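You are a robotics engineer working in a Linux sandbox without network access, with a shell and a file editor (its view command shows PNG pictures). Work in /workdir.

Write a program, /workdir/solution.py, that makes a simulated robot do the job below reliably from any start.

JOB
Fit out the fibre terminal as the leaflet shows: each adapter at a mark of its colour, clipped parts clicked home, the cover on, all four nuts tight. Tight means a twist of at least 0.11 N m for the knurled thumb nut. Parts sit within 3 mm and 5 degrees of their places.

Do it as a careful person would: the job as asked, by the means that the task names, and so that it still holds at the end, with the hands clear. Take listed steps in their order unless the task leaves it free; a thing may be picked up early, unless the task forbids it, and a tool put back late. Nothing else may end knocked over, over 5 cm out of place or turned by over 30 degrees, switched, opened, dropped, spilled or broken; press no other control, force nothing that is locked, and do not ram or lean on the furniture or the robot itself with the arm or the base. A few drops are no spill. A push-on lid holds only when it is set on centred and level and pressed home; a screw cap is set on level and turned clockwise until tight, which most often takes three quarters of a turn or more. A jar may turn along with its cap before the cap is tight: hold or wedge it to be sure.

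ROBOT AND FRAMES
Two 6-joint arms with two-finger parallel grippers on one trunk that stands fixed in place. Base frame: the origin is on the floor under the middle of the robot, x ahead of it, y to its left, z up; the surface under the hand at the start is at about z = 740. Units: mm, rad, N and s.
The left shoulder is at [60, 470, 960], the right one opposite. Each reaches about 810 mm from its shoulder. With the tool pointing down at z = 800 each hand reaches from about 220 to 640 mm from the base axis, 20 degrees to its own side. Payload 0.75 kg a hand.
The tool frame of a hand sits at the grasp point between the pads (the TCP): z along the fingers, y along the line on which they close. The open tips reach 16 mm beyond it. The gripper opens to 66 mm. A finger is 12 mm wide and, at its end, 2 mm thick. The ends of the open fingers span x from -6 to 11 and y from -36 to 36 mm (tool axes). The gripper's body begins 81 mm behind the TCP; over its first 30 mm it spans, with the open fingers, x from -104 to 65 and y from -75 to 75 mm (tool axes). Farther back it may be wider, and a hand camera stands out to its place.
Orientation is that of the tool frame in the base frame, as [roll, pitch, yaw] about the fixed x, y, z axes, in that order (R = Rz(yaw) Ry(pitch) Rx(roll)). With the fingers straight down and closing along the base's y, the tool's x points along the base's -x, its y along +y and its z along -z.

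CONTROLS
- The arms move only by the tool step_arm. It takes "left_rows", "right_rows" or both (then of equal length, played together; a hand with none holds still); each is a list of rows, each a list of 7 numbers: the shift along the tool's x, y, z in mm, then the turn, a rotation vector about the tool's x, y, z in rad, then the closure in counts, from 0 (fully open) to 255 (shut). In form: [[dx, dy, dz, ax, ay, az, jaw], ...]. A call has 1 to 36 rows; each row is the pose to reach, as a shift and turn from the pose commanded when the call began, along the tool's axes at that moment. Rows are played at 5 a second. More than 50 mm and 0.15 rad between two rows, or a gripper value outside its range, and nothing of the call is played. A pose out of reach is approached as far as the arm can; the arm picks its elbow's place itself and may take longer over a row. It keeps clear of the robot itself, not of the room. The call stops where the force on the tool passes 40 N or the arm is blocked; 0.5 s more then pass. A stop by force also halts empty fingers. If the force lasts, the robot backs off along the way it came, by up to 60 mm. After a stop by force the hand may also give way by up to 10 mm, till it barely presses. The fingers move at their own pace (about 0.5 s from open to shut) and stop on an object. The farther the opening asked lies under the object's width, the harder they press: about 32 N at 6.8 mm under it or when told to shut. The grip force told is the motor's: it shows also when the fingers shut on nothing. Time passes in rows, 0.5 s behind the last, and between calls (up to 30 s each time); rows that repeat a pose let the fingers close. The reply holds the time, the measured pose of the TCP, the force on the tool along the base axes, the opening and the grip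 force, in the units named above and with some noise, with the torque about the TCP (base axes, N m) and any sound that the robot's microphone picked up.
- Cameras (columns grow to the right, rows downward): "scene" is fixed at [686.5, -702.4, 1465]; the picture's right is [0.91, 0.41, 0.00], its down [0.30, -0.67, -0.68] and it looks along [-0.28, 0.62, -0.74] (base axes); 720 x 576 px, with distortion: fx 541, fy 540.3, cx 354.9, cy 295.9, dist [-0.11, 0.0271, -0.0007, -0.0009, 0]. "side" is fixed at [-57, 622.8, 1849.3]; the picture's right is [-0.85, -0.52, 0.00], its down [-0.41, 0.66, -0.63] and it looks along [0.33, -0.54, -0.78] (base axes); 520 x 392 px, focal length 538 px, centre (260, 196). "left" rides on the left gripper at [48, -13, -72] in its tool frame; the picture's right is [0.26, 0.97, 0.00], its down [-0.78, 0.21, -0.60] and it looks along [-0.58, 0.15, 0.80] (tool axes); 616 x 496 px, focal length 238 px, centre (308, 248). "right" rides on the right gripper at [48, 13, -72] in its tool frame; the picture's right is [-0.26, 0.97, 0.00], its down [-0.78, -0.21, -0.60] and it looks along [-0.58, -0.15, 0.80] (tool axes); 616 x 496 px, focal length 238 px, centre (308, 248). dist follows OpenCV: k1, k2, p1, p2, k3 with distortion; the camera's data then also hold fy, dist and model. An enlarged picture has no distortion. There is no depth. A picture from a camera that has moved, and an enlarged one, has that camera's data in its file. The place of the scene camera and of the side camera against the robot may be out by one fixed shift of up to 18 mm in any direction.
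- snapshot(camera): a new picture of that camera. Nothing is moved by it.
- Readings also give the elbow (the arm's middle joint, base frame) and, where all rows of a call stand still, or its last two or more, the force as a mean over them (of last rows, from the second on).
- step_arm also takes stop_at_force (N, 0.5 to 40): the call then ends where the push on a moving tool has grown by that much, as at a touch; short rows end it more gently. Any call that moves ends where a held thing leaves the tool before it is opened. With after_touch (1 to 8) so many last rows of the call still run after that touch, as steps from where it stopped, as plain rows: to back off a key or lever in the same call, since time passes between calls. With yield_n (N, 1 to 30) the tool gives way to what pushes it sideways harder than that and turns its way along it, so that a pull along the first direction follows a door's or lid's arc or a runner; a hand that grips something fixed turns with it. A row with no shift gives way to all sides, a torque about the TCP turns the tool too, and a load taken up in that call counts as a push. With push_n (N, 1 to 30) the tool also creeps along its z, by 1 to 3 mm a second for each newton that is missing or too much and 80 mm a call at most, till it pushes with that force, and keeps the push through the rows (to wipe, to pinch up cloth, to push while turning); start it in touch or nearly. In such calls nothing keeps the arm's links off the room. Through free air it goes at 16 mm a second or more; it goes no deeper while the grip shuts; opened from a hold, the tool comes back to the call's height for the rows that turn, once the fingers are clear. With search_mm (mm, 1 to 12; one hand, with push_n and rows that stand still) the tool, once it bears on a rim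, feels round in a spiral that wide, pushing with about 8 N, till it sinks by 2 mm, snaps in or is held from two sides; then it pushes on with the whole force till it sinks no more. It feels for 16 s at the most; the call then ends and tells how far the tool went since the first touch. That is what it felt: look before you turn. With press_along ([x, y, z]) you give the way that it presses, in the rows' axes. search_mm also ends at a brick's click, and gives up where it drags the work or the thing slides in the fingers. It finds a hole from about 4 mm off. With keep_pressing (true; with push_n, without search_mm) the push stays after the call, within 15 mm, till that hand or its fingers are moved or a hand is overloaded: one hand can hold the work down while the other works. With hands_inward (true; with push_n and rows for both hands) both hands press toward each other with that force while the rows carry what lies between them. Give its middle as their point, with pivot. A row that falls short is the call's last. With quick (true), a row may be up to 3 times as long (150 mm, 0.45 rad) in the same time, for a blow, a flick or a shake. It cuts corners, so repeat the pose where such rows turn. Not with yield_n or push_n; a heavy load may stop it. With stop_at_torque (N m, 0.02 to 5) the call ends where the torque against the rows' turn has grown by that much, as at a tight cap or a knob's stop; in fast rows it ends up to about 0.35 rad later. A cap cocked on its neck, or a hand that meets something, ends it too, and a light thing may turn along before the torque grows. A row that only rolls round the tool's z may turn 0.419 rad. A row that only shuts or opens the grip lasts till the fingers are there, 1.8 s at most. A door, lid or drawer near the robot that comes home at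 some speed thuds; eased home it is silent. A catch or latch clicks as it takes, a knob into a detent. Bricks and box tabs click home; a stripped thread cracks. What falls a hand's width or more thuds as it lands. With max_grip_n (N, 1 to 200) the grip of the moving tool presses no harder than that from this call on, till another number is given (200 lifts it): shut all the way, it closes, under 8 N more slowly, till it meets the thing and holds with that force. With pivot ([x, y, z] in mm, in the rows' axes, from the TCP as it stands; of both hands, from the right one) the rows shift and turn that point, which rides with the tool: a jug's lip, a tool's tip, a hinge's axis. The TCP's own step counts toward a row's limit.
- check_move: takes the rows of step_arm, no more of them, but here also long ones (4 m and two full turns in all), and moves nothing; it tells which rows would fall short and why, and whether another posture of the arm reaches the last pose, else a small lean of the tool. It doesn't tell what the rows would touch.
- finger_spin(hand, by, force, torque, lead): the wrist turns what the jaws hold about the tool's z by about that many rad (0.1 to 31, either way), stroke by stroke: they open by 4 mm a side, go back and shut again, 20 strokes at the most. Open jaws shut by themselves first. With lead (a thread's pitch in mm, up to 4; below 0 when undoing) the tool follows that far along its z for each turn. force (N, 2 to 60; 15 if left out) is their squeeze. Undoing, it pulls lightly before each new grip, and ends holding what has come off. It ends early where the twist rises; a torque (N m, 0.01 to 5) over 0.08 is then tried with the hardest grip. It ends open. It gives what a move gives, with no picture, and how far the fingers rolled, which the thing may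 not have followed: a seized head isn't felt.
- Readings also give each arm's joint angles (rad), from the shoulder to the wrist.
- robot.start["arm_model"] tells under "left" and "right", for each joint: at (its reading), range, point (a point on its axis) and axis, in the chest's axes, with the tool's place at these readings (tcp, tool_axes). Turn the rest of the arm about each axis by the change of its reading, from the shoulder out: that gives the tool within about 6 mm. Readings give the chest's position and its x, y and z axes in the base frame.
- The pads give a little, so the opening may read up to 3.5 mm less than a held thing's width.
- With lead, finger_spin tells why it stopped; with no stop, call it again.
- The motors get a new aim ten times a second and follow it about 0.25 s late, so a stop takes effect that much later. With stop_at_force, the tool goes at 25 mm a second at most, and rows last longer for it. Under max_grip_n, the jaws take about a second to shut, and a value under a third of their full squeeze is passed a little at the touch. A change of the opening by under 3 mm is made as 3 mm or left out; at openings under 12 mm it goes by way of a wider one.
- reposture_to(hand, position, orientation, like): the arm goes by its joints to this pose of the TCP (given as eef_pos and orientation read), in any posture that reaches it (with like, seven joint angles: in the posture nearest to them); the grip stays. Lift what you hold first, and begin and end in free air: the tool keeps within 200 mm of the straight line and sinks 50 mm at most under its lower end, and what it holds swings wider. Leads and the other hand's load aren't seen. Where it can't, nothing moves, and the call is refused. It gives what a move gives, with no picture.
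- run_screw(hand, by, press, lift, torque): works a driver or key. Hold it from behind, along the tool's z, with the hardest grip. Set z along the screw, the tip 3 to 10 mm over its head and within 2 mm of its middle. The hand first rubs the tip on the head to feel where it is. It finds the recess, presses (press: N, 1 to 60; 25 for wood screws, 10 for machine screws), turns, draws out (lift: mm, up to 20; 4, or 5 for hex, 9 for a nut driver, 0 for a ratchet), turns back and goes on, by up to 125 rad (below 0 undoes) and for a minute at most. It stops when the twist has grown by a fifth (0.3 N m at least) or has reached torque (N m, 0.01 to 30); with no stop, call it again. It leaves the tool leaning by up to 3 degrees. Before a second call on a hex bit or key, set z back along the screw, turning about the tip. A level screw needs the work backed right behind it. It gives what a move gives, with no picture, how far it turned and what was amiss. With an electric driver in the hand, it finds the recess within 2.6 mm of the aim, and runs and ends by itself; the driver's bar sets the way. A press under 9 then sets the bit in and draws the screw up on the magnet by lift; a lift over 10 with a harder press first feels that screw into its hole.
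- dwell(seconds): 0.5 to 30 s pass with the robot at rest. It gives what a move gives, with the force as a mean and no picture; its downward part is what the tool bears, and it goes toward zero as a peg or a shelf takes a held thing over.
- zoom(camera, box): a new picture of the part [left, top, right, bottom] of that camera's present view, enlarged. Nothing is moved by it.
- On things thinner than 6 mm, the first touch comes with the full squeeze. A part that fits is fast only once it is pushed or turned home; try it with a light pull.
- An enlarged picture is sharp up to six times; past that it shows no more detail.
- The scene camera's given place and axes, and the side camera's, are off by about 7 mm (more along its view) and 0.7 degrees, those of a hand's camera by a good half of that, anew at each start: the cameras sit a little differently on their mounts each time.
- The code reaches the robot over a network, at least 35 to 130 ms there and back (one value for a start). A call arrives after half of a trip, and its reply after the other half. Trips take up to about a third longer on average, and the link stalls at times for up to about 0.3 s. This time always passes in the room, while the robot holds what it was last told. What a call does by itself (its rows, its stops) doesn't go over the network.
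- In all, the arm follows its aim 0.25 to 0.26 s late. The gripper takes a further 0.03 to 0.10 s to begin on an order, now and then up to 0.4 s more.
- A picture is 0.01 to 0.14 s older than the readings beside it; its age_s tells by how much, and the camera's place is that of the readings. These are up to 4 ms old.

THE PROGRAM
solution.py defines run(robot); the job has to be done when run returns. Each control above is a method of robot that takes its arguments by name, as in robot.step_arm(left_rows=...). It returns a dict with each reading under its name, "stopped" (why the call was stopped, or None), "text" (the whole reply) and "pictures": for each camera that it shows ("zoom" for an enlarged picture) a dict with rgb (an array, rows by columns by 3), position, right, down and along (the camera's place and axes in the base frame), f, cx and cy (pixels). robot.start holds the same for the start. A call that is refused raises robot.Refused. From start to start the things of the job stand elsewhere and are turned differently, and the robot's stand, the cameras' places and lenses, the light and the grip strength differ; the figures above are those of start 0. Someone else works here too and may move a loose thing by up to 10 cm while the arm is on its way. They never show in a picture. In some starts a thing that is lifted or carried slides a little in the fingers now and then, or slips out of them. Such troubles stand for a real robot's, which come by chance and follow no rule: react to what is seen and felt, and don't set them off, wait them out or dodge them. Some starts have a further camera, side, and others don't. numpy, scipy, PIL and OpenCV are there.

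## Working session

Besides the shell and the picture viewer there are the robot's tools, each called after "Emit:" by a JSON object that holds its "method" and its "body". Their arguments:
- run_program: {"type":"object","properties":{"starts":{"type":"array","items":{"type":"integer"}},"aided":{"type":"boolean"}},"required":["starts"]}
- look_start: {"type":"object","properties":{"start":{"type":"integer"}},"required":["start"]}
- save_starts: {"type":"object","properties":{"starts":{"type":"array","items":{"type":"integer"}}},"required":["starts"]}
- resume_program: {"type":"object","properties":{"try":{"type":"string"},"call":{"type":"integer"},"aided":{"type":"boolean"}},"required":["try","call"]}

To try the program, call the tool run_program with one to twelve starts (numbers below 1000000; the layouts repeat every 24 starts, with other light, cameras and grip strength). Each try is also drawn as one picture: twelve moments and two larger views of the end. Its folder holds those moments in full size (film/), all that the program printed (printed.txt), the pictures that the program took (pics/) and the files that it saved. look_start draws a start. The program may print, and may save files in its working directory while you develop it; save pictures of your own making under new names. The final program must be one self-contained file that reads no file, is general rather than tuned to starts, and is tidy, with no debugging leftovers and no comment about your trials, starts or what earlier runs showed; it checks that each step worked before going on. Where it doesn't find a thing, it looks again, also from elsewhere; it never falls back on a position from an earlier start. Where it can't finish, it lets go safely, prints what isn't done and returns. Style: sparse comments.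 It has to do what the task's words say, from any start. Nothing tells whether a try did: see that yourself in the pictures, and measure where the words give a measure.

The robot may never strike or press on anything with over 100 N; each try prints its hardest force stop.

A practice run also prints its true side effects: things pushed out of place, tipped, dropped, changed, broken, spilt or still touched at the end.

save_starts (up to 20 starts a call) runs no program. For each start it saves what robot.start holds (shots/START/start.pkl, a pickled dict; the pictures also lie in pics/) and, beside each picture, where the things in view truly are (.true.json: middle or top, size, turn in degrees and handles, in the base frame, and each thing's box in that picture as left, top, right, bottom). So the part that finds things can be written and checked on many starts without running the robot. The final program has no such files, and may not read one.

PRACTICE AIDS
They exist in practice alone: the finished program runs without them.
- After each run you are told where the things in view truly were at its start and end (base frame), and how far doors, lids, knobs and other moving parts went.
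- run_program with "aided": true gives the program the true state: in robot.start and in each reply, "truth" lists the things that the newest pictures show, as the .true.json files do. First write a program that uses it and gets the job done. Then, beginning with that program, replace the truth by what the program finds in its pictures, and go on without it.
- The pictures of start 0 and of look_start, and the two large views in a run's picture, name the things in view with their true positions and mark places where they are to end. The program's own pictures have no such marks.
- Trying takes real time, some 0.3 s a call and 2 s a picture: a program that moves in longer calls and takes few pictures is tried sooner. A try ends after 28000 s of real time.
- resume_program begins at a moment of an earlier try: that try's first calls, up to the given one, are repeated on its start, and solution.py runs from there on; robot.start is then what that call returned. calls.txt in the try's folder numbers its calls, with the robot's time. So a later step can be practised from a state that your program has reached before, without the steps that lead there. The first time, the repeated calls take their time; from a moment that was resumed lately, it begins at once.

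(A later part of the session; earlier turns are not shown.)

Emit:
{"method": "run_program", "body": {"starts": [83,84,85,86,87,88,89,90,91]}}

```text
start 83: the program ran to its end; ended at 2398 s after 1290 calls; force stops 2, the hardest at 40 N; side effects: none; picture: runs/047_start83/film.png
truly, at the start (base frame, mm): terminal shell middle [410.0, -120.0, 764.0], turned -90.0 degrees; cable clamp middle [422.0, 243.0, 744.0], turned -120.0 degrees; splice deck middle [610.0, 172.0, 745.0], turned -57.0 degrees; clear terminal cover middle [466.0, -374.0, 757.0], turned 153.0 degrees; blue adapter middle [339.0, 102.0, 745.0], turned 120.0 degrees; blue adapter middle [286.0, -112.0, 745.0], turned 164.0 degrees; green adapter middle [258.0, 93.0, 745.0], turned -150.0 degrees; green adapter middle [283.0, -268.0, 745.0], turned 50.0 degrees; blue adapter middle [249.0, -223.0, 745.0], turned -95.0 degrees; green adapter middle [230.0, 18.0, 745.0], turned 147.0 degrees; cable grommet middle [260.0, -383.0, 746.0], turned -169.0 degrees; cable grommet middle [300.0, -391.0, 746.0], turned -83.0 degrees; fibre spool middle [485.0, 199.0, 748.0], turned 89.0 degrees; fibre spool middle [424.0, 162.0, 748.0], turned -96.0 degrees; splitter module middle [285.0, -30.0, 746.0], turned 52.0 degrees; knurled thumb nut middle [365.0, 54.0, 747.0], turned -32.0 degrees
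truly, at the end (base frame, mm): terminal shell middle [419.0, -153.0, 764.0], turned -37.0 degrees; cable clamp middle [397.0, -89.0, 756.0], turned -37.0 degrees; splice deck middle [466.0, -163.0, 761.0], turned 143.0 degrees; clear terminal cover middle [419.0, -153.0, 779.0], turned -37.0 degrees; blue adapter middle [416.0, -230.0, 757.0], turned 143.0 degrees; blue adapter middle [323.0, -160.0, 757.0], turned -37.0 degrees; green adapter middle [439.0, -247.0, 757.0], turned 143.0 degrees; green adapter middle [369.0, -195.0, 757.0], turned 143.0 degrees; blue adapter middle [346.0, -177.0, 757.0], turned -37.0 degrees; green adapter middle [392.0, -212.0, 757.0], turned -37.0 degrees; cable grommet middle [401.0, -57.0, 754.0], turned -38.0 degrees; cable grommet middle [425.0, -75.0, 754.0], turned -37.0 degrees; fibre spool middle [392.0, -145.0, 753.0], turned 159.0 degrees; fibre spool middle [357.0, -119.0, 753.0], turned -23.0 degrees; splitter module middle [438.0, -204.0, 752.0], turned -37.0 degrees; knurled thumb nut middle [508.0, -220.0, 788.0], turned 169.0 degrees
0.07 22.7 ]
spin 37.29 [ 0.19  0.16 -0.3 ] F [-7.  -3.9  8.8] twist 0.16 16.60
  nut 0.87 [ 0.23 -0.66  2.1 ] in tool [ 0.08 -0.82 22.54]
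   dry [ 1.45 -0.3  -0.06 -0.13  0.05 -0.01]
   dry [-0.29  1.61 -1.52 -0.26  0.02 -0.08]
   dry [-0.82 -0.75  0.43 -0.07 -0.01 -0.11]
   wind 37.49 -0.06 16.80 [ 0.2  -0.06 -0.01] [ 0.7  0.5 13.8]
   wind 37.69 0.02 16.80 [ 0.21 -0.1   0.1 ] [-3.9 -2.4 13.7]
   wind 37.88 0.05 16.80 [ 0.09  0.07 -0.08] [-6.4 -3.9 13.8]
   wind 38.08 0.08 16.80 [ 0.12  0.23 -0.07] [-6.9 -4.  14.2]
   wind 38.28 0.06 16.80 [0.27 0.14 0.11] [ 3.   0.5 15.9]
   wind 38.48 0.09 16.80 [ 0.42  0.19 -0.24] [-5.5 -4.8 14.7]
   wind 38.67 0.15 16.80 [ 0.42  0.07 -0.4 ] [-4.6 -3.1 13.7]
   wind 38.86 0.28 16.90 [ 0.35  0.33 -0.79] [-1.8 -0.2 14. ]
   wind 39.06 0.34 17.50 [ 0.49  0.2  -1.04] [-2.8 -2.7 11.3]
  shell 0.50 1025 [ 0.04  2.82 -0.35 -0.23 -0.3  -1.99]
  seat 0.95 [-0.36 -0.77  2.1   0.75  0.33  0.06]
The terminal is fitted out.
END real 2551.19 cpu 178.49 rss 289

start 84: the program ran to its end; ended at 2208 s after 1200 calls; force stops 0; side effects: none; picture: runs/047_start84/film.png
truly, at the start (base frame, mm): terminal shell middle [456.0, -166.0, 764.0], turned -91.0 degrees; cable clamp middle [393.0, 12.0, 744.0], turned 97.0 degrees; splice deck middle [464.0, 124.0, 745.0], turned 121.0 degrees; clear terminal cover middle [545.0, -408.0, 757.0], turned -2.0 degrees; blue adapter middle [289.0, -88.0, 745.0], turned -72.0 degrees; blue adapter middle [273.0, -194.0, 745.0], turned -93.0 degrees; green adapter middle [348.0, -105.0, 745.0], turned 72.0 degrees; green adapter middle [385.0, -332.0, 745.0], turned 37.0 degrees; blue adapter middle [304.0, -248.0, 745.0], turned 139.0 degrees; green adapter middle [289.0, -141.0, 745.0], turned 9.0 degrees; cable grommet middle [583.0, -295.0, 746.0], turned 135.0 degrees; cable grommet middle [379.0, -428.0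, 746.0], turned -147.0 degrees; fibre spool middle [373.0, 176.0, 748.0], turned 153.0 degrees; fibre spool middle [303.0, 119.0, 748.0], turned -174.0 degrees; splitter module middle [482.0, 4.0, 746.0], turned -67.0 degrees; knurled thumb nut middle [632.0, -146.0, 747.0], turned -92.0 degrees
truly, at the end (base frame, mm): terminal shell middle [423.0, -216.0, 764.0], turned -94.0 degrees; cable clamp middle [465.0, -162.0, 756.0], turned -95.0 degrees; splice deck middle [440.0, -262.0, 761.0], turned -94.0 degrees; clear terminal cover middle [424.0, -217.0, 779.0], turned 86.0 degrees; blue adapter middle [356.0, -255.0, 757.0], turned 86.0 degrees; blue adapter middle [363.0, -168.0, 757.0], turned -94.0 degrees; green adapter middle [361.0, -197.0, 757.0], turned 86.0 degrees; green adapter middle [359.0, -226.0, 757.0], turned 86.0 degrees; blue adapter middle [365.0, -139.0, 757.0], turned 86.0 degrees; green adapter middle [355.0, -284.0, 757.0], turned -94.0 degrees; cable grommet middle [495.0, -149.0, 754.0], turned 85.0 degrees; cable grommet middle [492.0, -179.0, 754.0], turned -95.0 degrees; fibre spool middle [415.0, -190.0, 753.0], turned 145.0 degrees; fibre spool middle [418.0, -146.0, 753.0], turned -180.0 degrees; splitter module middle [391.0, -260.0, 752.0], turned 86.0 degrees; knurled thumb nut middle [431.0, -106.0, 788.0], turned -101.0 degrees
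 0.89 [ 0.4  -0.01  1.65] in tool [ 1.84  0.39 21.24]
spin 37.28 [ 2.32  0.21 -0.87] F [ 1.3 -0.6  8.2] twist 0.18 16.80
  nut 0.90 [0.79 0.16 2.  ] in tool [-0.47 -1.19 21.28]
   dry [ 1.27  1.49  0.74 -0.53  0.15  0.23]
   dry [-0.45  0.16 -0.12 -0.44  0.14 -0.08]
   wind 37.47 0.01 16.80 [ 0.32  0.09 -0.69] [-5.6 -3.2 16.2]
   wind 37.66 -0.05 16.80 [ 0.26 -0.24 -0.78] [-7.4 -3.4 16.7]
   wind 37.86 -0.01 16.80 [ 0.42 -0.19 -0.79] [-5.7 -3.7 16.8]
   wind 38.06 -0.02 16.80 [ 0.39 -0.13 -0.89] [-2.8 -2.7 15.4]
   wind 38.25 -0.02 16.80 [ 0.27 -0.51 -0.93] [-6.  -3.2 16.9]
   wind 38.44 0.20 16.80 [ 0.43 -0.37 -0.77] [ 0.  -2.1 18.6]
   wind 38.64 0.08 16.80 [ 0.59 -0.28 -0.88] [-3.1 -1.8 15.4]
   wind 38.83 0.29 16.90 [ 0.76 -0.53 -1.07] [ 0.1 -0.8 17.5]
   wind 39.02 0.35 17.00 [ 0.47 -0.59 -1.62] [ 0.9 -1.6 14.8]
  shell 0.55 1184 [ 0.63  0.63  0.91 -0.14 -0.04 -0.12]
  seat 0.96 [-0.4  -1.12  1.68  0.28  0.16 -0.04]
The terminal is fitted out.
END real 2460.02 cpu 156.65 rss 289

start 85: the program ran to its end; ended at 2137 s after 1160 calls; force stops 0; side effects: none; picture: runs/047_start85/film.png
truly, at the start (base frame, mm): terminal shell middle [410.0, -20.0, 764.0], turned -90.0 degrees; cable clamp middle [570.0, 225.0, 744.0], turned -5.0 degrees; splice deck middle [417.0, 167.0, 745.0], turned -89.0 degrees; clear terminal cover middle [456.0, -275.0, 757.0], turned -4.0 degrees; blue adapter middle [348.0, 184.0, 745.0], turned -70.0 degrees; blue adapter middle [281.0, -85.0, 745.0], turned -30.0 degrees; green adapter middle [305.0, 117.0, 745.0], turned -60.0 degrees; green adapter middle [251.0, -247.0, 745.0], turned -79.0 degrees; blue adapter middle [241.0, -152.0, 745.0], turned -78.0 degrees; green adapter middle [252.0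, -2.0, 745.0], turned -78.0 degrees; cable grommet middle [230.0, -59.0, 746.0], turned -44.0 degrees; cable grommet middle [369.0, -169.0, 746.0], turned 143.0 degrees; fibre spool middle [380.0, 275.0, 748.0], turned -95.0 degrees; fibre spool middle [362.0, 349.0, 748.0], turned 14.0 degrees; splitter module middle [251.0, 276.0, 746.0], turned 21.0 degrees; knurled thumb nut middle [595.0, 30.0, 747.0], turned 34.0 degrees
truly, at the end (base frame, mm): terminal shell middle [367.0, 2.0, 764.0], turned -75.0 degrees; cable clamp middle [388.0, 67.0, 756.0], turned 105.0 degrees; splice deck middle [398.0, -35.0, 761.0], turned 105.0 degrees; clear terminal cover middle [367.0, 1.0, 779.0], turned 105.0 degrees; blue adapter middle [294.0, 27.0, 757.0], turned -75.0 degrees; blue adapter middle [286.0, 55.0, 757.0], turned 105.0 degrees; green adapter middle [302.0, -1.0, 757.0], turned -75.0 degrees; green adapter middle [324.0, -85.0, 757.0], turned 105.0 degrees; blue adapter middle [317.0, -57.0, 757.0], turned 105.0 degrees; green adapter middle [309.0, -29.0, 757.0], turned -75.0 degrees; cable grommet middle [420.0, 59.0, 754.0], turned -73.0 degrees; cable grommet middle [412.0, 88.0, 754.0], turned -75.0 degrees; fibre spool middle [339.0, 67.0, 753.0], turned 40.0 degrees; fibre spool middle [350.0, 24.0, 753.0], turned -46.0 degrees; splitter module middle [351.0, -50.0, 752.0], turned -75.0 degrees; knurled thumb nut middle [338.0, 109.0, 788.0], turned 78.0 degrees
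 tool [-0.57  0.64 23.15]
   dry [-1.54  0.05  0.08 -0.28 -0.12  0.11]
   dry [-0.43 -0.74 -1.4  -0.19 -0.17 -0.02]
spin 37.28 [ 0.08 -0.01 -1.02] F [-0.1  0.  11.3] twist 0.17 16.80
  nut 0.95 [-1.66 -0.8   1.49] in tool [ 0.94  1.04 23.54]
   dry [ 0.35  1.36 -0.54 -0.24  0.03  0.26]
   dry [-0.19 -0.81  0.64 -0.13 -0.01  0.  ]
   wind 37.47 0.02 16.80 [-0.06  0.18 -0.29] [ 1.   0.2 13.9]
   wind 37.66 0.00 16.80 [-0.06  0.26 -0.28] [-0.7 -2.2 12.2]
   wind 37.86 -0.03 16.80 [-0.16  0.5  -0.49] [-0.9 -1.6 13.6]
   wind 38.06 0.03 16.80 [-0.48  0.58 -0.52] [-0.5 -1.3 13.5]
   wind 38.26 0.16 16.80 [-0.45  0.93 -0.61] [-0.8 -1.5 13. ]
   wind 38.46 0.21 16.80 [-0.31  1.04 -0.51] [ 1.7  0.8 13.6]
   wind 38.65 0.27 16.80 [-0.27  1.14 -0.65] [ 0.4 -0.1 12.4]
   wind 38.84 0.34 17.50 [-0.32  1.53 -1.37] [-3.  -3.8 10. ]
  shell 0.53 1547 [-1.55  1.34 -0.42 -0.42 -0.14 -1.56]
  seat 0.95 [ 0.4  -1.08  1.82  0.03  0.3  -0.06]
The terminal is fitted out.
END real 2409.08 cpu 147.51 rss 290

start 86: the program ran to its end; ended at 2262 s after 1207 calls; force stops 0; side effects: none; picture: runs/047_start86/film.png
truly, at the start (base frame, mm): terminal shell middle [376.0, -145.0, 764.0], turned -87.0 degrees; cable clamp middle [419.0, 194.0, 744.0], turned -145.0 degrees; splice deck middle [419.0, 64.0, 745.0], turned 44.0 degrees; clear terminal cover middle [442.0, -374.0, 757.0], turned 1.0 degrees; blue adapter middle [327.0, 69.0, 745.0], turned 121.0 degrees; blue adapter middle [270.0, -152.0, 745.0], turned -95.0 degrees; green adapter middle [321.0, 15.0, 745.0], turned -46.0 degrees; green adapter middle [237.0, -313.0, 745.0], turned 19.0 degrees; blue adapter middle [262.0, -239.0, 745.0], turned 60.0 degrees; green adapter middle [244.0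, -86.0, 745.0], turned 103.0 degrees; cable grommet middle [538.0, -259.0, 746.0], turned -141.0 degrees; cable grommet middle [242.0, -439.0, 746.0], turned -104.0 degrees; fibre spool middle [497.0, 227.0, 748.0], turned 115.0 degrees; fibre spool middle [340.0, 207.0, 748.0], turned 0.0 degrees; splitter module middle [513.0, 80.0, 746.0], turned -63.0 degrees; knurled thumb nut middle [484.0, -65.0, 747.0], turned 78.0 degrees
truly, at the end (base frame, mm): terminal shell middle [366.0, -169.0, 764.0], turned -89.0 degrees; cable clamp middle [403.0, -111.0, 756.0], turned -88.0 degrees; splice deck middle [387.0, -213.0, 761.0], turned -89.0 degrees; clear terminal cover middle [366.0, -169.0, 779.0], turned 92.0 degrees; blue adapter middle [304.0, -214.0, 757.0], turned 91.0 degrees; blue adapter middle [301.0, -98.0, 757.0], turned -89.0 degrees; green adapter middle [302.0, -156.0, 757.0], turned -88.0 degrees; green adapter middle [304.0, -243.0, 757.0], turned -89.0 degrees; blue adapter middle [302.0, -127.0, 757.0], turned 91.0 degrees; green adapter middle [303.0, -185.0, 757.0], turned -88.0 degrees; cable grommet middle [430.0, -96.0, 754.0], turned -89.0 degrees; cable grommet middle [431.0, -126.0, 754.0], turned -89.0 degrees; fibre spool middle [355.0, -143.0, 753.0], turned 105.0 degrees; fibre spool middle [354.0, -99.0, 753.0], turned -13.0 degrees; splitter module middle [338.0, -216.0, 752.0], turned 91.0 degrees; knurled thumb nut middle [403.0, -137.0, 767.0], turned -59.0 degrees
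[ 0.79 -0.62 -1.17] F [ 0.3 -0.7  9.2] twist 0.06 16.70
  nut 0.91 [ 0.13 -0.35  1.36] in tool [ 1.4  -1.09 22.32]
spin 37.28 [ 2.68  0.62 -0.54] F [ 0.6 -0.9  2.4] twist 0.05 16.70
  nut 0.93 [-2.69 -1.39  1.88] in tool [ 0.51 -0.01 22.21]
   dry [ 2.57  1.   -0.26 -0.34  0.08  0.05]
   dry [-0.68  0.69  0.91 -0.4   0.09  0.1 ]
   wind 37.48 -0.04 16.90 [-0.21  0.13 -0.16] [-2.2 -2.7 17.3]
   wind 37.66 0.04 16.90 [-0.28  0.01 -0.38] [-2.4 -2.3 16.2]
   wind 37.87 -0.05 16.70 [-0.44  0.23 -0.22] [-3.6 -1.9 17.5]
   wind 38.06 0.03 16.70 [-0.77  0.24 -0.47] [-1.6 -0.9 13.9]
   wind 38.26 0.05 16.70 [-0.84  0.4  -0.57] [-2.4 -1.6 14.4]
   wind 38.46 0.14 16.70 [-0.81  0.64 -0.69] [-1.5 -2.  14.2]
   wind 38.64 0.31 16.90 [-0.79  0.78 -1.01] [-2.4 -1.8 16.4]
   wind 38.84 0.41 16.90 [-0.74  0.96 -1.09] [-2.3 -1.9 16.3]
  shell 0.59 1572 [-0.95 -1.39 -0.29 -0.06 -0.25  0.19]
  seat 0.94 [ 0.11 -0.71  2.05 -0.15  0.69 -0.21]
The terminal is fitted out.
END real 2465.19 cpu 165.45 rss 310

start 87: the program ran to its end; ended at 2572 s after 1372 calls; force stops 0; side effects: none; picture: runs/047_start87/film.png
truly, at the start (base frame, mm): terminal shell middle [451.0, -48.0, 764.0], turned -89.0 degrees; cable clamp middle [351.0, 162.0, 744.0], turned 99.0 degrees; splice deck middle [432.0, 160.0, 745.0], turned -73.0 degrees; clear terminal cover middle [398.0, -315.0, 757.0], turned 0.0 degrees; blue adapter middle [319.0, 235.0, 745.0], turned 26.0 degrees; blue adapter middle [291.0, 8.0, 745.0], turned 165.0 degrees; green adapter middle [306.0, 66.0, 745.0], turned 72.0 degrees; green adapter middle [374.0, -209.0, 745.0], turned -6.0 degrees; blue adapter middle [328.0, -69.0, 745.0], turned 3.0 degrees; green adapter middle [342.0, 6.0, 745.0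], turned 90.0 degrees; cable grommet middle [612.0, -215.0, 746.0], turned -104.0 degrees; cable grommet middle [309.0, -151.0, 746.0], turned 87.0 degrees; fibre spool middle [626.0, 64.0, 748.0], turned 153.0 degrees; fibre spool middle [432.0, 279.0, 748.0], turned 106.0 degrees; splitter module middle [691.0, 170.0, 746.0], turned -25.0 degrees; knurled thumb nut middle [557.0, 11.0, 747.0], turned -118.0 degrees
truly, at the end (base frame, mm): terminal shell middle [416.0, -116.0, 764.0], turned -40.0 degrees; cable clamp middle [398.0, -51.0, 756.0], turned 140.0 degrees; splice deck middle [463.0, -130.0, 761.0], turned -40.0 degrees; clear terminal cover middle [416.0, -116.0, 779.0], turned -40.0 degrees; blue adapter middle [408.0, -193.0, 757.0], turned -40.0 degrees; blue adapter middle [342.0, -137.0, 757.0], turned -40.0 degrees; green adapter middle [431.0, -212.0, 757.0], turned -40.0 degrees; green adapter middle [364.0, -155.0, 757.0], turned 140.0 degrees; blue adapter middle [320.0, -118.0, 757.0], turned 140.0 degrees; green adapter middle [386.0, -174.0, 757.0], turned -40.0 degrees; cable grommet middle [427.0, -39.0, 754.0], turned -42.0 degrees; cable grommet middle [404.0, -19.0, 754.0], turned 138.0 degrees; fibre spool middle [356.0, -79.0, 753.0], turned 140.0 degrees; fibre spool middle [390.0, -107.0, 753.0], turned 101.0 degrees; splitter module middle [433.0, -168.0, 752.0], turned 140.0 degrees; knurled thumb nut middle [417.0, -67.0, 767.0], turned 134.0 degrees
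5.03 [ 0.45  0.16 -1.08] F [3.2 1.1 9.8] twist 0.05 16.60
  nut 0.93 [-0.34  0.26  1.49] in tool [-0.02  0.12 24.03]
spin 37.29 [ 0.08 -0.08 -0.36] F [-0.9 -0.9 12.7] twist 0.15 16.60
  nut 0.91 [-0.03 -1.05  1.85] in tool [-0.23  0.45 23.76]
   dry [ 1.13  0.32 -1.44 -0.17  0.19  0.03]
   dry [ 0.02 -0.67  2.2  -0.12  0.16 -0.04]
   wind 37.48 0.00 16.80 [-0.01  0.03  0.12] [-0.5 -1.7 11.5]
   wind 37.68 0.00 16.80 [-0.03  0.14  0.01] [ 6.4  2.6 12.5]
   wind 37.88 0.05 16.80 [-0.29  0.21  0.04] [-1.9 -2.3 11. ]
   wind 38.07 0.04 16.80 [-0.41  0.31 -0.1 ] [-7.1 -5.5 10.8]
   wind 38.27 0.12 16.80 [-0.39  0.46 -0.16] [-7.3 -5.8 12.2]
   wind 38.47 0.17 16.80 [-0.46  0.54 -0.11] [-6.5 -5.3 11.1]
   wind 38.66 0.27 16.80 [-0.56  0.63 -0.21] [-4.8 -4.8 12. ]
   wind 38.87 0.36 16.80 [-0.64  0.83 -0.16] [ 1.6 -1.4 12. ]
  shell 0.52 1043 [-1.42  1.27  0.53 -0.41 -0.08 -1.3 ]
  seat 0.95 [ 0.15 -0.76  1.6   0.04  0.33 -0.21]
The terminal is fitted out.
END real 2708.94 cpu 186.50 rss 302

start 88: the program ran to its end; ended at 2660 s after 1376 calls; force stops 0; side effects: none; picture: runs/047_start88/film.png
truly, at the start (base frame, mm): terminal shell middle [419.0, -100.0, 764.0], turned -91.0 degrees; cable clamp middle [329.0, 245.0, 744.0], turned -92.0 degrees; splice deck middle [396.0, 135.0, 745.0], turned -80.0 degrees; clear terminal cover middle [415.0, -334.0, 757.0], turned 4.0 degrees; blue adapter middle [318.0, 84.0, 745.0], turned -106.0 degrees; blue adapter middle [267.0, -113.0, 745.0], turned 62.0 degrees; green adapter middle [248.0, 105.0, 745.0], turned -53.0 degrees; green adapter middle [317.0, -80.0, 745.0], turned -164.0 degrees; blue adapter middle [253.0, -199.0, 745.0], turned -27.0 degrees; green adapter middle [310.0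, 0.0, 745.0], turned -124.0 degrees; cable grommet middle [251.0, -322.0, 746.0], turned 104.0 degrees; cable grommet middle [315.0, -206.0, 746.0], turned 180.0 degrees; fibre spool middle [512.0, 269.0, 748.0], turned 172.0 degrees; fibre spool middle [269.0, 208.0, 748.0], turned -86.0 degrees; splitter module middle [222.0, 220.0, 746.0], turned 84.0 degrees; knurled thumb nut middle [490.0, 102.0, 747.0], turned -60.0 degrees
truly, at the end (base frame, mm): terminal shell middle [381.0, -134.0, 764.0], turned -70.0 degrees; cable clamp middle [398.0, -68.0, 756.0], turned -70.0 degrees; splice deck middle [414.0, -169.0, 761.0], turned 109.0 degrees; clear terminal cover middle [380.0, -134.0, 779.0], turned 109.0 degrees; blue adapter middle [336.0, -196.0, 757.0], turned 110.0 degrees; blue adapter middle [296.0, -87.0, 757.0], turned 110.0 degrees; green adapter middle [345.0, -224.0, 757.0], turned 110.0 degrees; green adapter middle [326.0, -169.0, 757.0], turned 110.0 degrees; blue adapter middle [306.0, -115.0, 757.0], turned 110.0 degrees; green adapter middle [316.0, -142.0, 757.0], turned -70.0 degrees; cable grommet middle [429.0, -73.0, 754.0], turned 109.0 degrees; cable grommet middle [419.0, -44.0, 754.0], turned 109.0 degrees; fibre spool middle [363.0, -113.0, 753.0], turned -54.0 degrees; fibre spool middle [348.0, -72.0, 753.0], turned 35.0 degrees; splitter module middle [369.0, -187.0, 752.0], turned -71.0 degrees; knurled thumb nut middle [344.0, -30.0, 788.0], turned 23.0 degrees
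 -0.75] F [-2.  -2.5 10.9] twist 0.19 16.70
  nut 0.90 [-1.02 -0.36  1.71] in tool [-0.13 -0.93 21.26]
   dry [-0.03  0.51  0.83  0.09  0.02  0.25]
   wind 37.46 0.12 17.90 [ 0.29 -0.15 -0.21] [-4.8 -5.3 16.1]
   wind 37.65 0.12 17.90 [ 0.21 -0.41 -0.41] [-5.5 -5.  16.8]
   wind 37.86 0.06 17.90 [-0.03 -0.48 -0.36] [-6.5 -6.6 16.5]
   wind 38.05 0.08 17.90 [-0.09 -0.57 -0.49] [-5.2 -4.3 15.7]
   wind 38.25 0.14 17.90 [-0.33 -0.58 -0.48] [-2.1 -2.1 14.2]
   wind 38.46 0.06 17.90 [-0.29 -0.63 -0.38] [-2.6 -2.4 15.5]
   wind 38.66 0.16 17.90 [-0.46 -0.61 -0.44] [-4.2 -3.1 13.7]
   wind 38.84 0.22 17.90 [-0.12 -0.45 -1.34] [-4.3 -4.1 13.5]
   wind 39.04 0.17 17.70 [-0.38 -0.45 -2.02] [ 0.1 -1.4 10.9]
   wind 39.24 0.23 16.90 [-0.19 -0.53 -2.85] [-2.5 -3.5 10.8]
   wind 39.43 0.42 16.90 [-0.18 -0.87 -3.  ] [ 3.8  2.2 12.7]
  shell 0.50 926 [-0.73  2.13 -0.63 -0.57 -0.39 -2.2 ]
  seat 0.96 [-0.09 -0.52  2.24 -0.02  0.26 -0.38]
The terminal is fitted out.
END real 2868.02 cpu 197.30 rss 288

start 89: the program ran to its end; ended at 2550 s after 1337 calls; force stops 0; side effects: none; picture: runs/047_start89/film.png
truly, at the start (base frame, mm): terminal shell middle [410.0, -120.0, 764.0], turned -90.0 degrees; cable clamp middle [263.0, 225.0, 744.0], turned 54.0 degrees; splice deck middle [491.0, 125.0, 745.0], turned 176.0 degrees; clear terminal cover middle [478.0, -384.0, 757.0], turned -1.0 degrees; blue adapter middle [305.0, 49.0, 745.0], turned 48.0 degrees; blue adapter middle [284.0, -207.0, 745.0], turned -99.0 degrees; green adapter middle [235.0, -66.0, 745.0], turned 143.0 degrees; green adapter middle [376.0, -270.0, 745.0], turned 16.0 degrees; blue adapter middle [237.0, -230.0, 745.0], turned 132.0 degrees; green adapter middle [294.0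, -54.0, 745.0], turned 130.0 degrees; cable grommet middle [223.0, -140.0, 746.0], turned 177.0 degrees; cable grommet middle [313.0, -333.0, 746.0], turned -50.0 degrees; fibre spool middle [368.0, 186.0, 748.0], turned -8.0 degrees; fibre spool middle [294.0, 106.0, 748.0], turned 4.0 degrees; splitter module middle [684.0, 135.0, 746.0], turned 93.0 degrees; knurled thumb nut middle [555.0, -18.0, 747.0], turned -98.0 degrees
truly, at the end (base frame, mm): terminal shell middle [404.0, -138.0, 764.0], turned -39.0 degrees; cable clamp middle [384.0, -73.0, 756.0], turned 142.0 degrees; splice deck middle [451.0, -150.0, 761.0], turned 142.0 degrees; clear terminal cover middle [405.0, -139.0, 779.0], turned -38.0 degrees; blue adapter middle [331.0, -161.0, 757.0], turned 142.0 degrees; blue adapter middle [308.0, -143.0, 757.0], turned -38.0 degrees; green adapter middle [421.0, -233.0, 757.0], turned 142.0 degrees; green adapter middle [353.0, -179.0, 757.0], turned 142.0 degrees; blue adapter middle [399.0, -215.0, 757.0], turned 142.0 degrees; green adapter middle [376.0, -197.0, 757.0], turned -38.0 degrees; cable grommet middle [389.0, -42.0, 754.0], turned -39.0 degrees; cable grommet middle [413.0, -60.0, 754.0], turned -40.0 degrees; fibre spool middle [378.0, -130.0, 753.0], turned 25.0 degrees; fibre spool middle [343.0, -103.0, 753.0], turned 36.0 degrees; splitter module middle [422.0, -190.0, 752.0], turned 141.0 degrees; knurled thumb nut middle [404.0, -89.0, 767.0], turned -98.0 degrees
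]
   dry [-1.99 -1.06  1.27 -0.02  0.07 -0.  ]
   dry [-1.41  0.49  1.43 -0.23 -0.34 -0.14]
   dry [ 0.72  0.72 -0.37 -0.1  -0.02  0.07]
spin 37.29 [-1.18 -1.01 -0.53] F [-7.3 -4.9  8.8] twist 0.16 16.60
  nut 0.90 [ 0.11 -0.79  1.75] in tool [-0.53  1.77 22.6 ]
   dry [-0.21  2.57  0.73  0.18  0.06  0.19]
   dry [-1.66 -1.81 -0.33  0.18 -0.05 -0.13]
   dry [ 1.49 -0.57 -0.53  0.19  0.04 -0.2 ]
   wind 37.48 -0.02 16.80 [0.13 0.01 0.07] [-8.2 -6.1 14.5]
   wind 37.68 -0.01 16.80 [ 0.11  0.05 -0.06] [-8.3 -6.6 15.4]
   wind 37.88 -0.01 16.80 [ 0.07  0.03 -0.06] [-5.5 -3.8 14.9]
   wind 38.08 0.07 16.80 [ 0.02 -0.03 -0.05] [-0.4 -0.7 15. ]
   wind 38.28 0.22 16.80 [0.09 0.23 0.06] [-7.8 -4.9 13.9]
   wind 38.47 0.21 16.90 [ 0.24  0.27 -0.34] [-6.9 -4.1 14.8]
   wind 38.68 0.16 17.30 [ 0.33  0.18 -1.13] [-1.1 -1.9 15.6]
  shell 0.49 1042 [ 0.59  1.39  0.88 -0.25  0.4  -0.36]
  seat 0.94 [-0.68 -0.64  2.12  0.11 -0.01 -0.1 ]
The terminal is fitted out.
END real 2838.46 cpu 221.63 rss 304

start 90: the program ran to its end; ended at 3488 s after 1460 calls; force stops 0; side effects: none; picture: runs/047_start90/film.png
truly, at the start (base frame, mm): terminal shell middle [410.0, 30.0, 764.0], turned -90.0 degrees; cable clamp middle [494.0, 193.0, 744.0], turned 44.0 degrees; splice deck middle [598.0, 370.0, 745.0], turned -49.0 degrees; clear terminal cover middle [469.0, -238.0, 757.0], turned -3.0 degrees; blue adapter middle [266.0, 191.0, 745.0], turned -73.0 degrees; blue adapter middle [262.0, -28.0, 745.0], turned -77.0 degrees; green adapter middle [425.0, 213.0, 745.0], turned 143.0 degrees; green adapter middle [271.0, -231.0, 745.0], turned -52.0 degrees; blue adapter middle [233.0, -132.0, 745.0], turned 177.0 degrees; green adapter middle [253.0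, 95.0, 745.0], turned -75.0 degrees; cable grommet middle [295.0, -153.0, 746.0], turned 26.0 degrees; cable grommet middle [307.0, -54.0, 746.0], turned 153.0 degrees; fibre spool middle [496.0, 392.0, 748.0], turned 22.0 degrees; fibre spool middle [338.0, 299.0, 748.0], turned 75.0 degrees; splitter module middle [429.0, 280.0, 746.0], turned 43.0 degrees; knurled thumb nut middle [552.0, 135.0, 747.0], turned -67.0 degrees
truly, at the end (base frame, mm): terminal shell middle [391.0, -9.0, 764.0], turned -68.0 degrees; cable clamp middle [494.0, 193.0, 744.0], turned 44.0 degrees; splice deck middle [598.0, 370.0, 745.0], turned -49.0 degrees; clear terminal cover middle [469.0, -238.0, 757.0], turned -3.0 degrees; blue adapter middle [266.0, 191.0, 745.0], turned -73.0 degrees; blue adapter middle [262.0, -28.0, 745.0], turned -77.0 degrees; green adapter middle [425.0, 213.0, 745.0], turned 143.0 degrees; green adapter middle [271.0, -231.0, 745.0], turned -52.0 degrees; blue adapter middle [233.0, -132.0, 745.0], turned 177.0 degrees; green adapter middle [253.0, 95.0, 745.0], turned -75.0 degrees; cable grommet middle [295.0, -153.0, 746.0], turned 26.0 degrees; cable grommet middle [307.0, -54.0, 746.0], turned 153.0 degrees; fibre spool middle [355.0, 52.0, 753.0], turned -136.0 degrees; fibre spool middle [339.0, 157.0, 757.0], turned 91.0 degrees; splitter module middle [429.0, 280.0, 746.0], turned 43.0 degrees; knurled thumb nut middle [552.0, 135.0, 747.0], turned -67.0 degrees
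second look spool 0.71 0.66 [338.93 158.1  758.4 ]
  second look spool 0.69 0.67 [338.93 158.23 758.4 ]
Trying again: no spool is to be seen
  at call 1257
  tumbled spool 0.73 [355.96  49.   754.47] [0.08 0.38 0.92] True 1.00 -22.82 0.33
  second look spool 0.68 0.70 [339.58 155.22 758.4 ]
  second look spool 0.69 0.68 [338.62 158.05 758.4 ]
  second look spool 0.71 0.68 [339.21 158.09 758.4 ]
Trying again: no spool is to be seen
  at call 1358
  tumbled spool 0.96 [356.62  48.85 754.2 ] [0.09 0.37 0.92] True 1.00 -22.98 0.33
  second look spool 0.70 0.68 [339.44 157.33 758.41]
  second look spool 0.68 0.65 [338.64 158.09 758.4 ]
  second look spool 0.69 0.68 [339.08 158.27 758.4 ]
Trying again: no spool is to be seen
  at call 1459
Stopped: no spool is to be seen
Not done: spool, splitter, blue adapter, blue adapter, green adapter, green adapter, blue adapter, green adapter, grommet, grommet, clamp, nut, nut, deck, holder, holder, cover, nut, nut
END real 3408.07 cpu 584.28 rss 303

start 91: the program ran to its end; ended at 2272 s after 1247 calls; force stops 1, the hardest at 40 N; side effects: none; picture: runs/047_start91/film.png
truly, at the start (base frame, mm): terminal shell middle [413.0, -6.0, 764.0], turned -90.0 degrees; cable clamp middle [323.0, 320.0, 744.0], turned -14.0 degrees; splice deck middle [445.0, 213.0, 745.0], turned -102.0 degrees; clear terminal cover middle [462.0, -266.0, 757.0], turned -5.0 degrees; blue adapter middle [279.0, 171.0, 745.0], turned 7.0 degrees; blue adapter middle [351.0, -158.0, 745.0], turned -9.0 degrees; green adapter middle [218.0, 33.0, 745.0], turned 136.0 degrees; green adapter middle [277.0, -120.0, 745.0], turned -59.0 degrees; blue adapter middle [243.0, -212.0, 745.0], turned 139.0 degrees; green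 adapter middle [287.0, 5.0, 745.0], turned -105.0 degrees; cable grommet middle [272.0, 58.0, 746.0], turned 30.0 degrees; cable grommet middle [287.0, -293.0, 746.0], turned -117.0 degrees; fibre spool middle [538.0, 250.0, 748.0], turned -112.0 degrees; fibre spool middle [349.0, 158.0, 748.0], turned -180.0 degrees; splitter module middle [317.0, 250.0, 746.0], turned -145.0 degrees; knurled thumb nut middle [526.0, 136.0, 747.0], turned -100.0 degrees
truly, at the end (base frame, mm): terminal shell middle [398.0, -1.0, 764.0], turned -75.0 degrees; cable clamp middle [420.0, 63.0, 756.0], turned 104.0 degrees; splice deck middle [428.0, -39.0, 761.0], turned 105.0 degrees; clear terminal cover middle [399.0, -2.0, 779.0], turned -75.0 degrees; blue adapter middle [326.0, 25.0, 757.0], turned -75.0 degrees; blue adapter middle [318.0, 53.0, 757.0], turned 105.0 degrees; green adapter middle [355.0, -88.0, 757.0], turned 105.0 degrees; green adapter middle [340.0, -31.0, 757.0], turned 105.0 degrees; blue adapter middle [347.0, -59.0, 757.0], turned 105.0 degrees; green adapter middle [333.0, -3.0, 757.0], turned -75.0 degrees; cable grommet middle [444.0, 85.0, 754.0], turned 105.0 degrees; cable grommet middle [452.0, 56.0, 754.0], turned 106.0 degrees; fibre spool middle [382.0, 21.0, 753.0], turned -96.0 degrees; fibre spool middle [371.0, 64.0, 753.0], turned 15.0 degrees; splitter module middle [382.0, -53.0, 752.0], turned -75.0 degrees; knurled thumb nut middle [414.0, 89.0, 767.0], turned -148.0 degrees
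3  0.2 ]
spin 37.29 [-1.32 -0.7  -0.76] F [-3.5 -2.6 11.5] twist 0.16 16.70
  nut 0.91 [-0.17 -0.46  1.78] in tool [ 0.24  2.3  22.54]
   dry [ 2.47 -0.43  2.25 -0.19 -0.21  0.15]
   dry [ 1.06 -1.76 -1.09  0.11 -0.12 -0.01]
   dry [ 0.86  0.71 -1.07 -0.21 -0.17  0.01]
   wind 37.48 -0.02 16.80 [ 0.14 -0.17 -0.27] [-3.1 -3.9 16.8]
   wind 37.67 0.07 16.80 [ 0.06 -0.27 -0.28] [-6.1 -6.7 14.8]
   wind 37.87 0.08 16.80 [-0.11 -0.34 -0.13] [-4.1 -4.9 14. ]
   wind 38.07 0.07 16.80 [-0.24 -0.37 -0.23] [-4.1 -5.2 14.6]
   wind 38.27 0.12 16.80 [-0.37 -0.53 -0.46] [-4.4 -5.6 14.7]
   wind 38.47 0.13 16.70 [-0.4  -0.56 -0.63] [-8.3 -7.9 14.8]
   wind 38.67 0.19 16.70 [-0.53 -0.23 -0.86] [-4.8 -5.5 14.4]
   wind 38.86 0.27 16.80 [-0.5  -0.21 -1.01] [-7.7 -9.  15.3]
   wind 39.06 0.36 16.90 [-0.31  0.06 -1.08] [-1.6 -1.8 15.7]
  shell 0.53 1324 [-0.17 -0.24  0.78 -0.27  0.01  0.18]
  seat 0.94 [-0.23 -0.78  1.16  0.1  -0.32  0.  ]
The terminal is fitted out.
END real 2528.48 cpu 168.57 rss 313
```

```bash
cd /workdir; grep -n "=== site\|Trying\|found spool\|pick\|carry\|shell goal" runs/047_start90/printed.txt | head -60; sed -n '/=== site 1 /,/at call/p' runs/047_start90/printed.txt | head -40; for r in runs/047_start*; do echo $r; grep -h "Trying" $r/printed.txt | sort | uniq -c; done
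```

```text
35:found spool 0.93 [497.85 391.14 748.43] [-0.  0.  1.]
42:found spool 0.84 [340.36 300.32 748.43] [-0.  0.  1.]
46:shell goal [390.62  -9.91] -67.83 []
51:pick shell left miss [-0.81 -0.07  0.62] z 0.61 change [ 0.32 -0.73 -0.8 ]
55:=== site 0 spool call 95 t 279.60 real 433.57 cpu 75.84 rss 303
59:pick spool left miss [ 0.41 -0.38  0.11] z 1.04 change [ 0.89 -1.74  0.  ]
62:Trying again: the spool slipped out of the fingers
66:found spool 0.75 [368.62  67.78 763.91] [-0.27  0.91  0.31]
71:pick spool left miss [ 1.03 -0.58  0.04] z 0.00 change [-0.27 -0.56  0.36]
79:pick spool left miss [0.21 1.14 1.83] z 1.51 change [1.3  1.27 0.  ]
93:=== site 1 spool call 139 t 363.50 real 515.04 cpu 85.63 rss 303
94:carry spool 1 30.00 [344. 176.]
95:Trying again: the spool is not where it should be
101:found spool 0.78 [346.96 152.56 757.45] [-0.09  0.95  0.31]
102:Trying again: the spool is not where it should be
108:found spool 0.79 [347.42 152.36 757.47] [0.4  0.86 0.31]
112:pick spool left miss [ 0.34 -0.27  0.24] z 0.00 change [ 0.22  0.69 -0.66]
115:carry spool 2 0.00 [336.11 154.96]
116:Trying again: the spool is not where it should be
130:Trying again: no spool is to be seen
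139:found spool 0.67 [356.89  53.9  770.37] [-0.11 -0.21 -0.97]
143:Trying again: the spool is not where it should be
154:Trying again: no spool is to be seen
161:Trying again: no spool is to be seen
167:Trying again: no spool is to be seen
176:Trying again: no spool is to be seen
182:Trying again: no spool is to be seen
188:Trying again: no spool is to be seen
194:Trying again: no spool is to be seen
=== site 1 spool call 139 t 363.50 real 515.04 cpu 85.63 rss 303
carry spool 1 30.00 [344. 176.]
Trying again: the spool is not where it should be
  at call 142
runs/047_start83
      1 Trying again: the holder does not go in
runs/047_start84
      1 Trying again: the blue adapter is not where it should be
      1 Trying again: the splitter does not click, so it is upside down
runs/047_start85
runs/047_start86
      1 Trying again: the splitter does not click, so it is upside down
runs/047_start87
      1 Trying again: the blue adapter is not where it should be
      1 Trying again: the splitter does not click, so it is upside down
runs/047_start88
      1 Trying again: the fingers did not get round the splitter
      2 Trying again: the splitter does not click, so it is upside down
runs/047_start89
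      1 Trying again: the spool does not go home
runs/047_start90
      8 Trying again: no spool is to be seen
      4 Trying again: the spool is not where it should be
      1 Trying again: the spool slipped out of the fingers
runs/047_start91
      1 Trying again: the splitter does not click, so it is upside down
```

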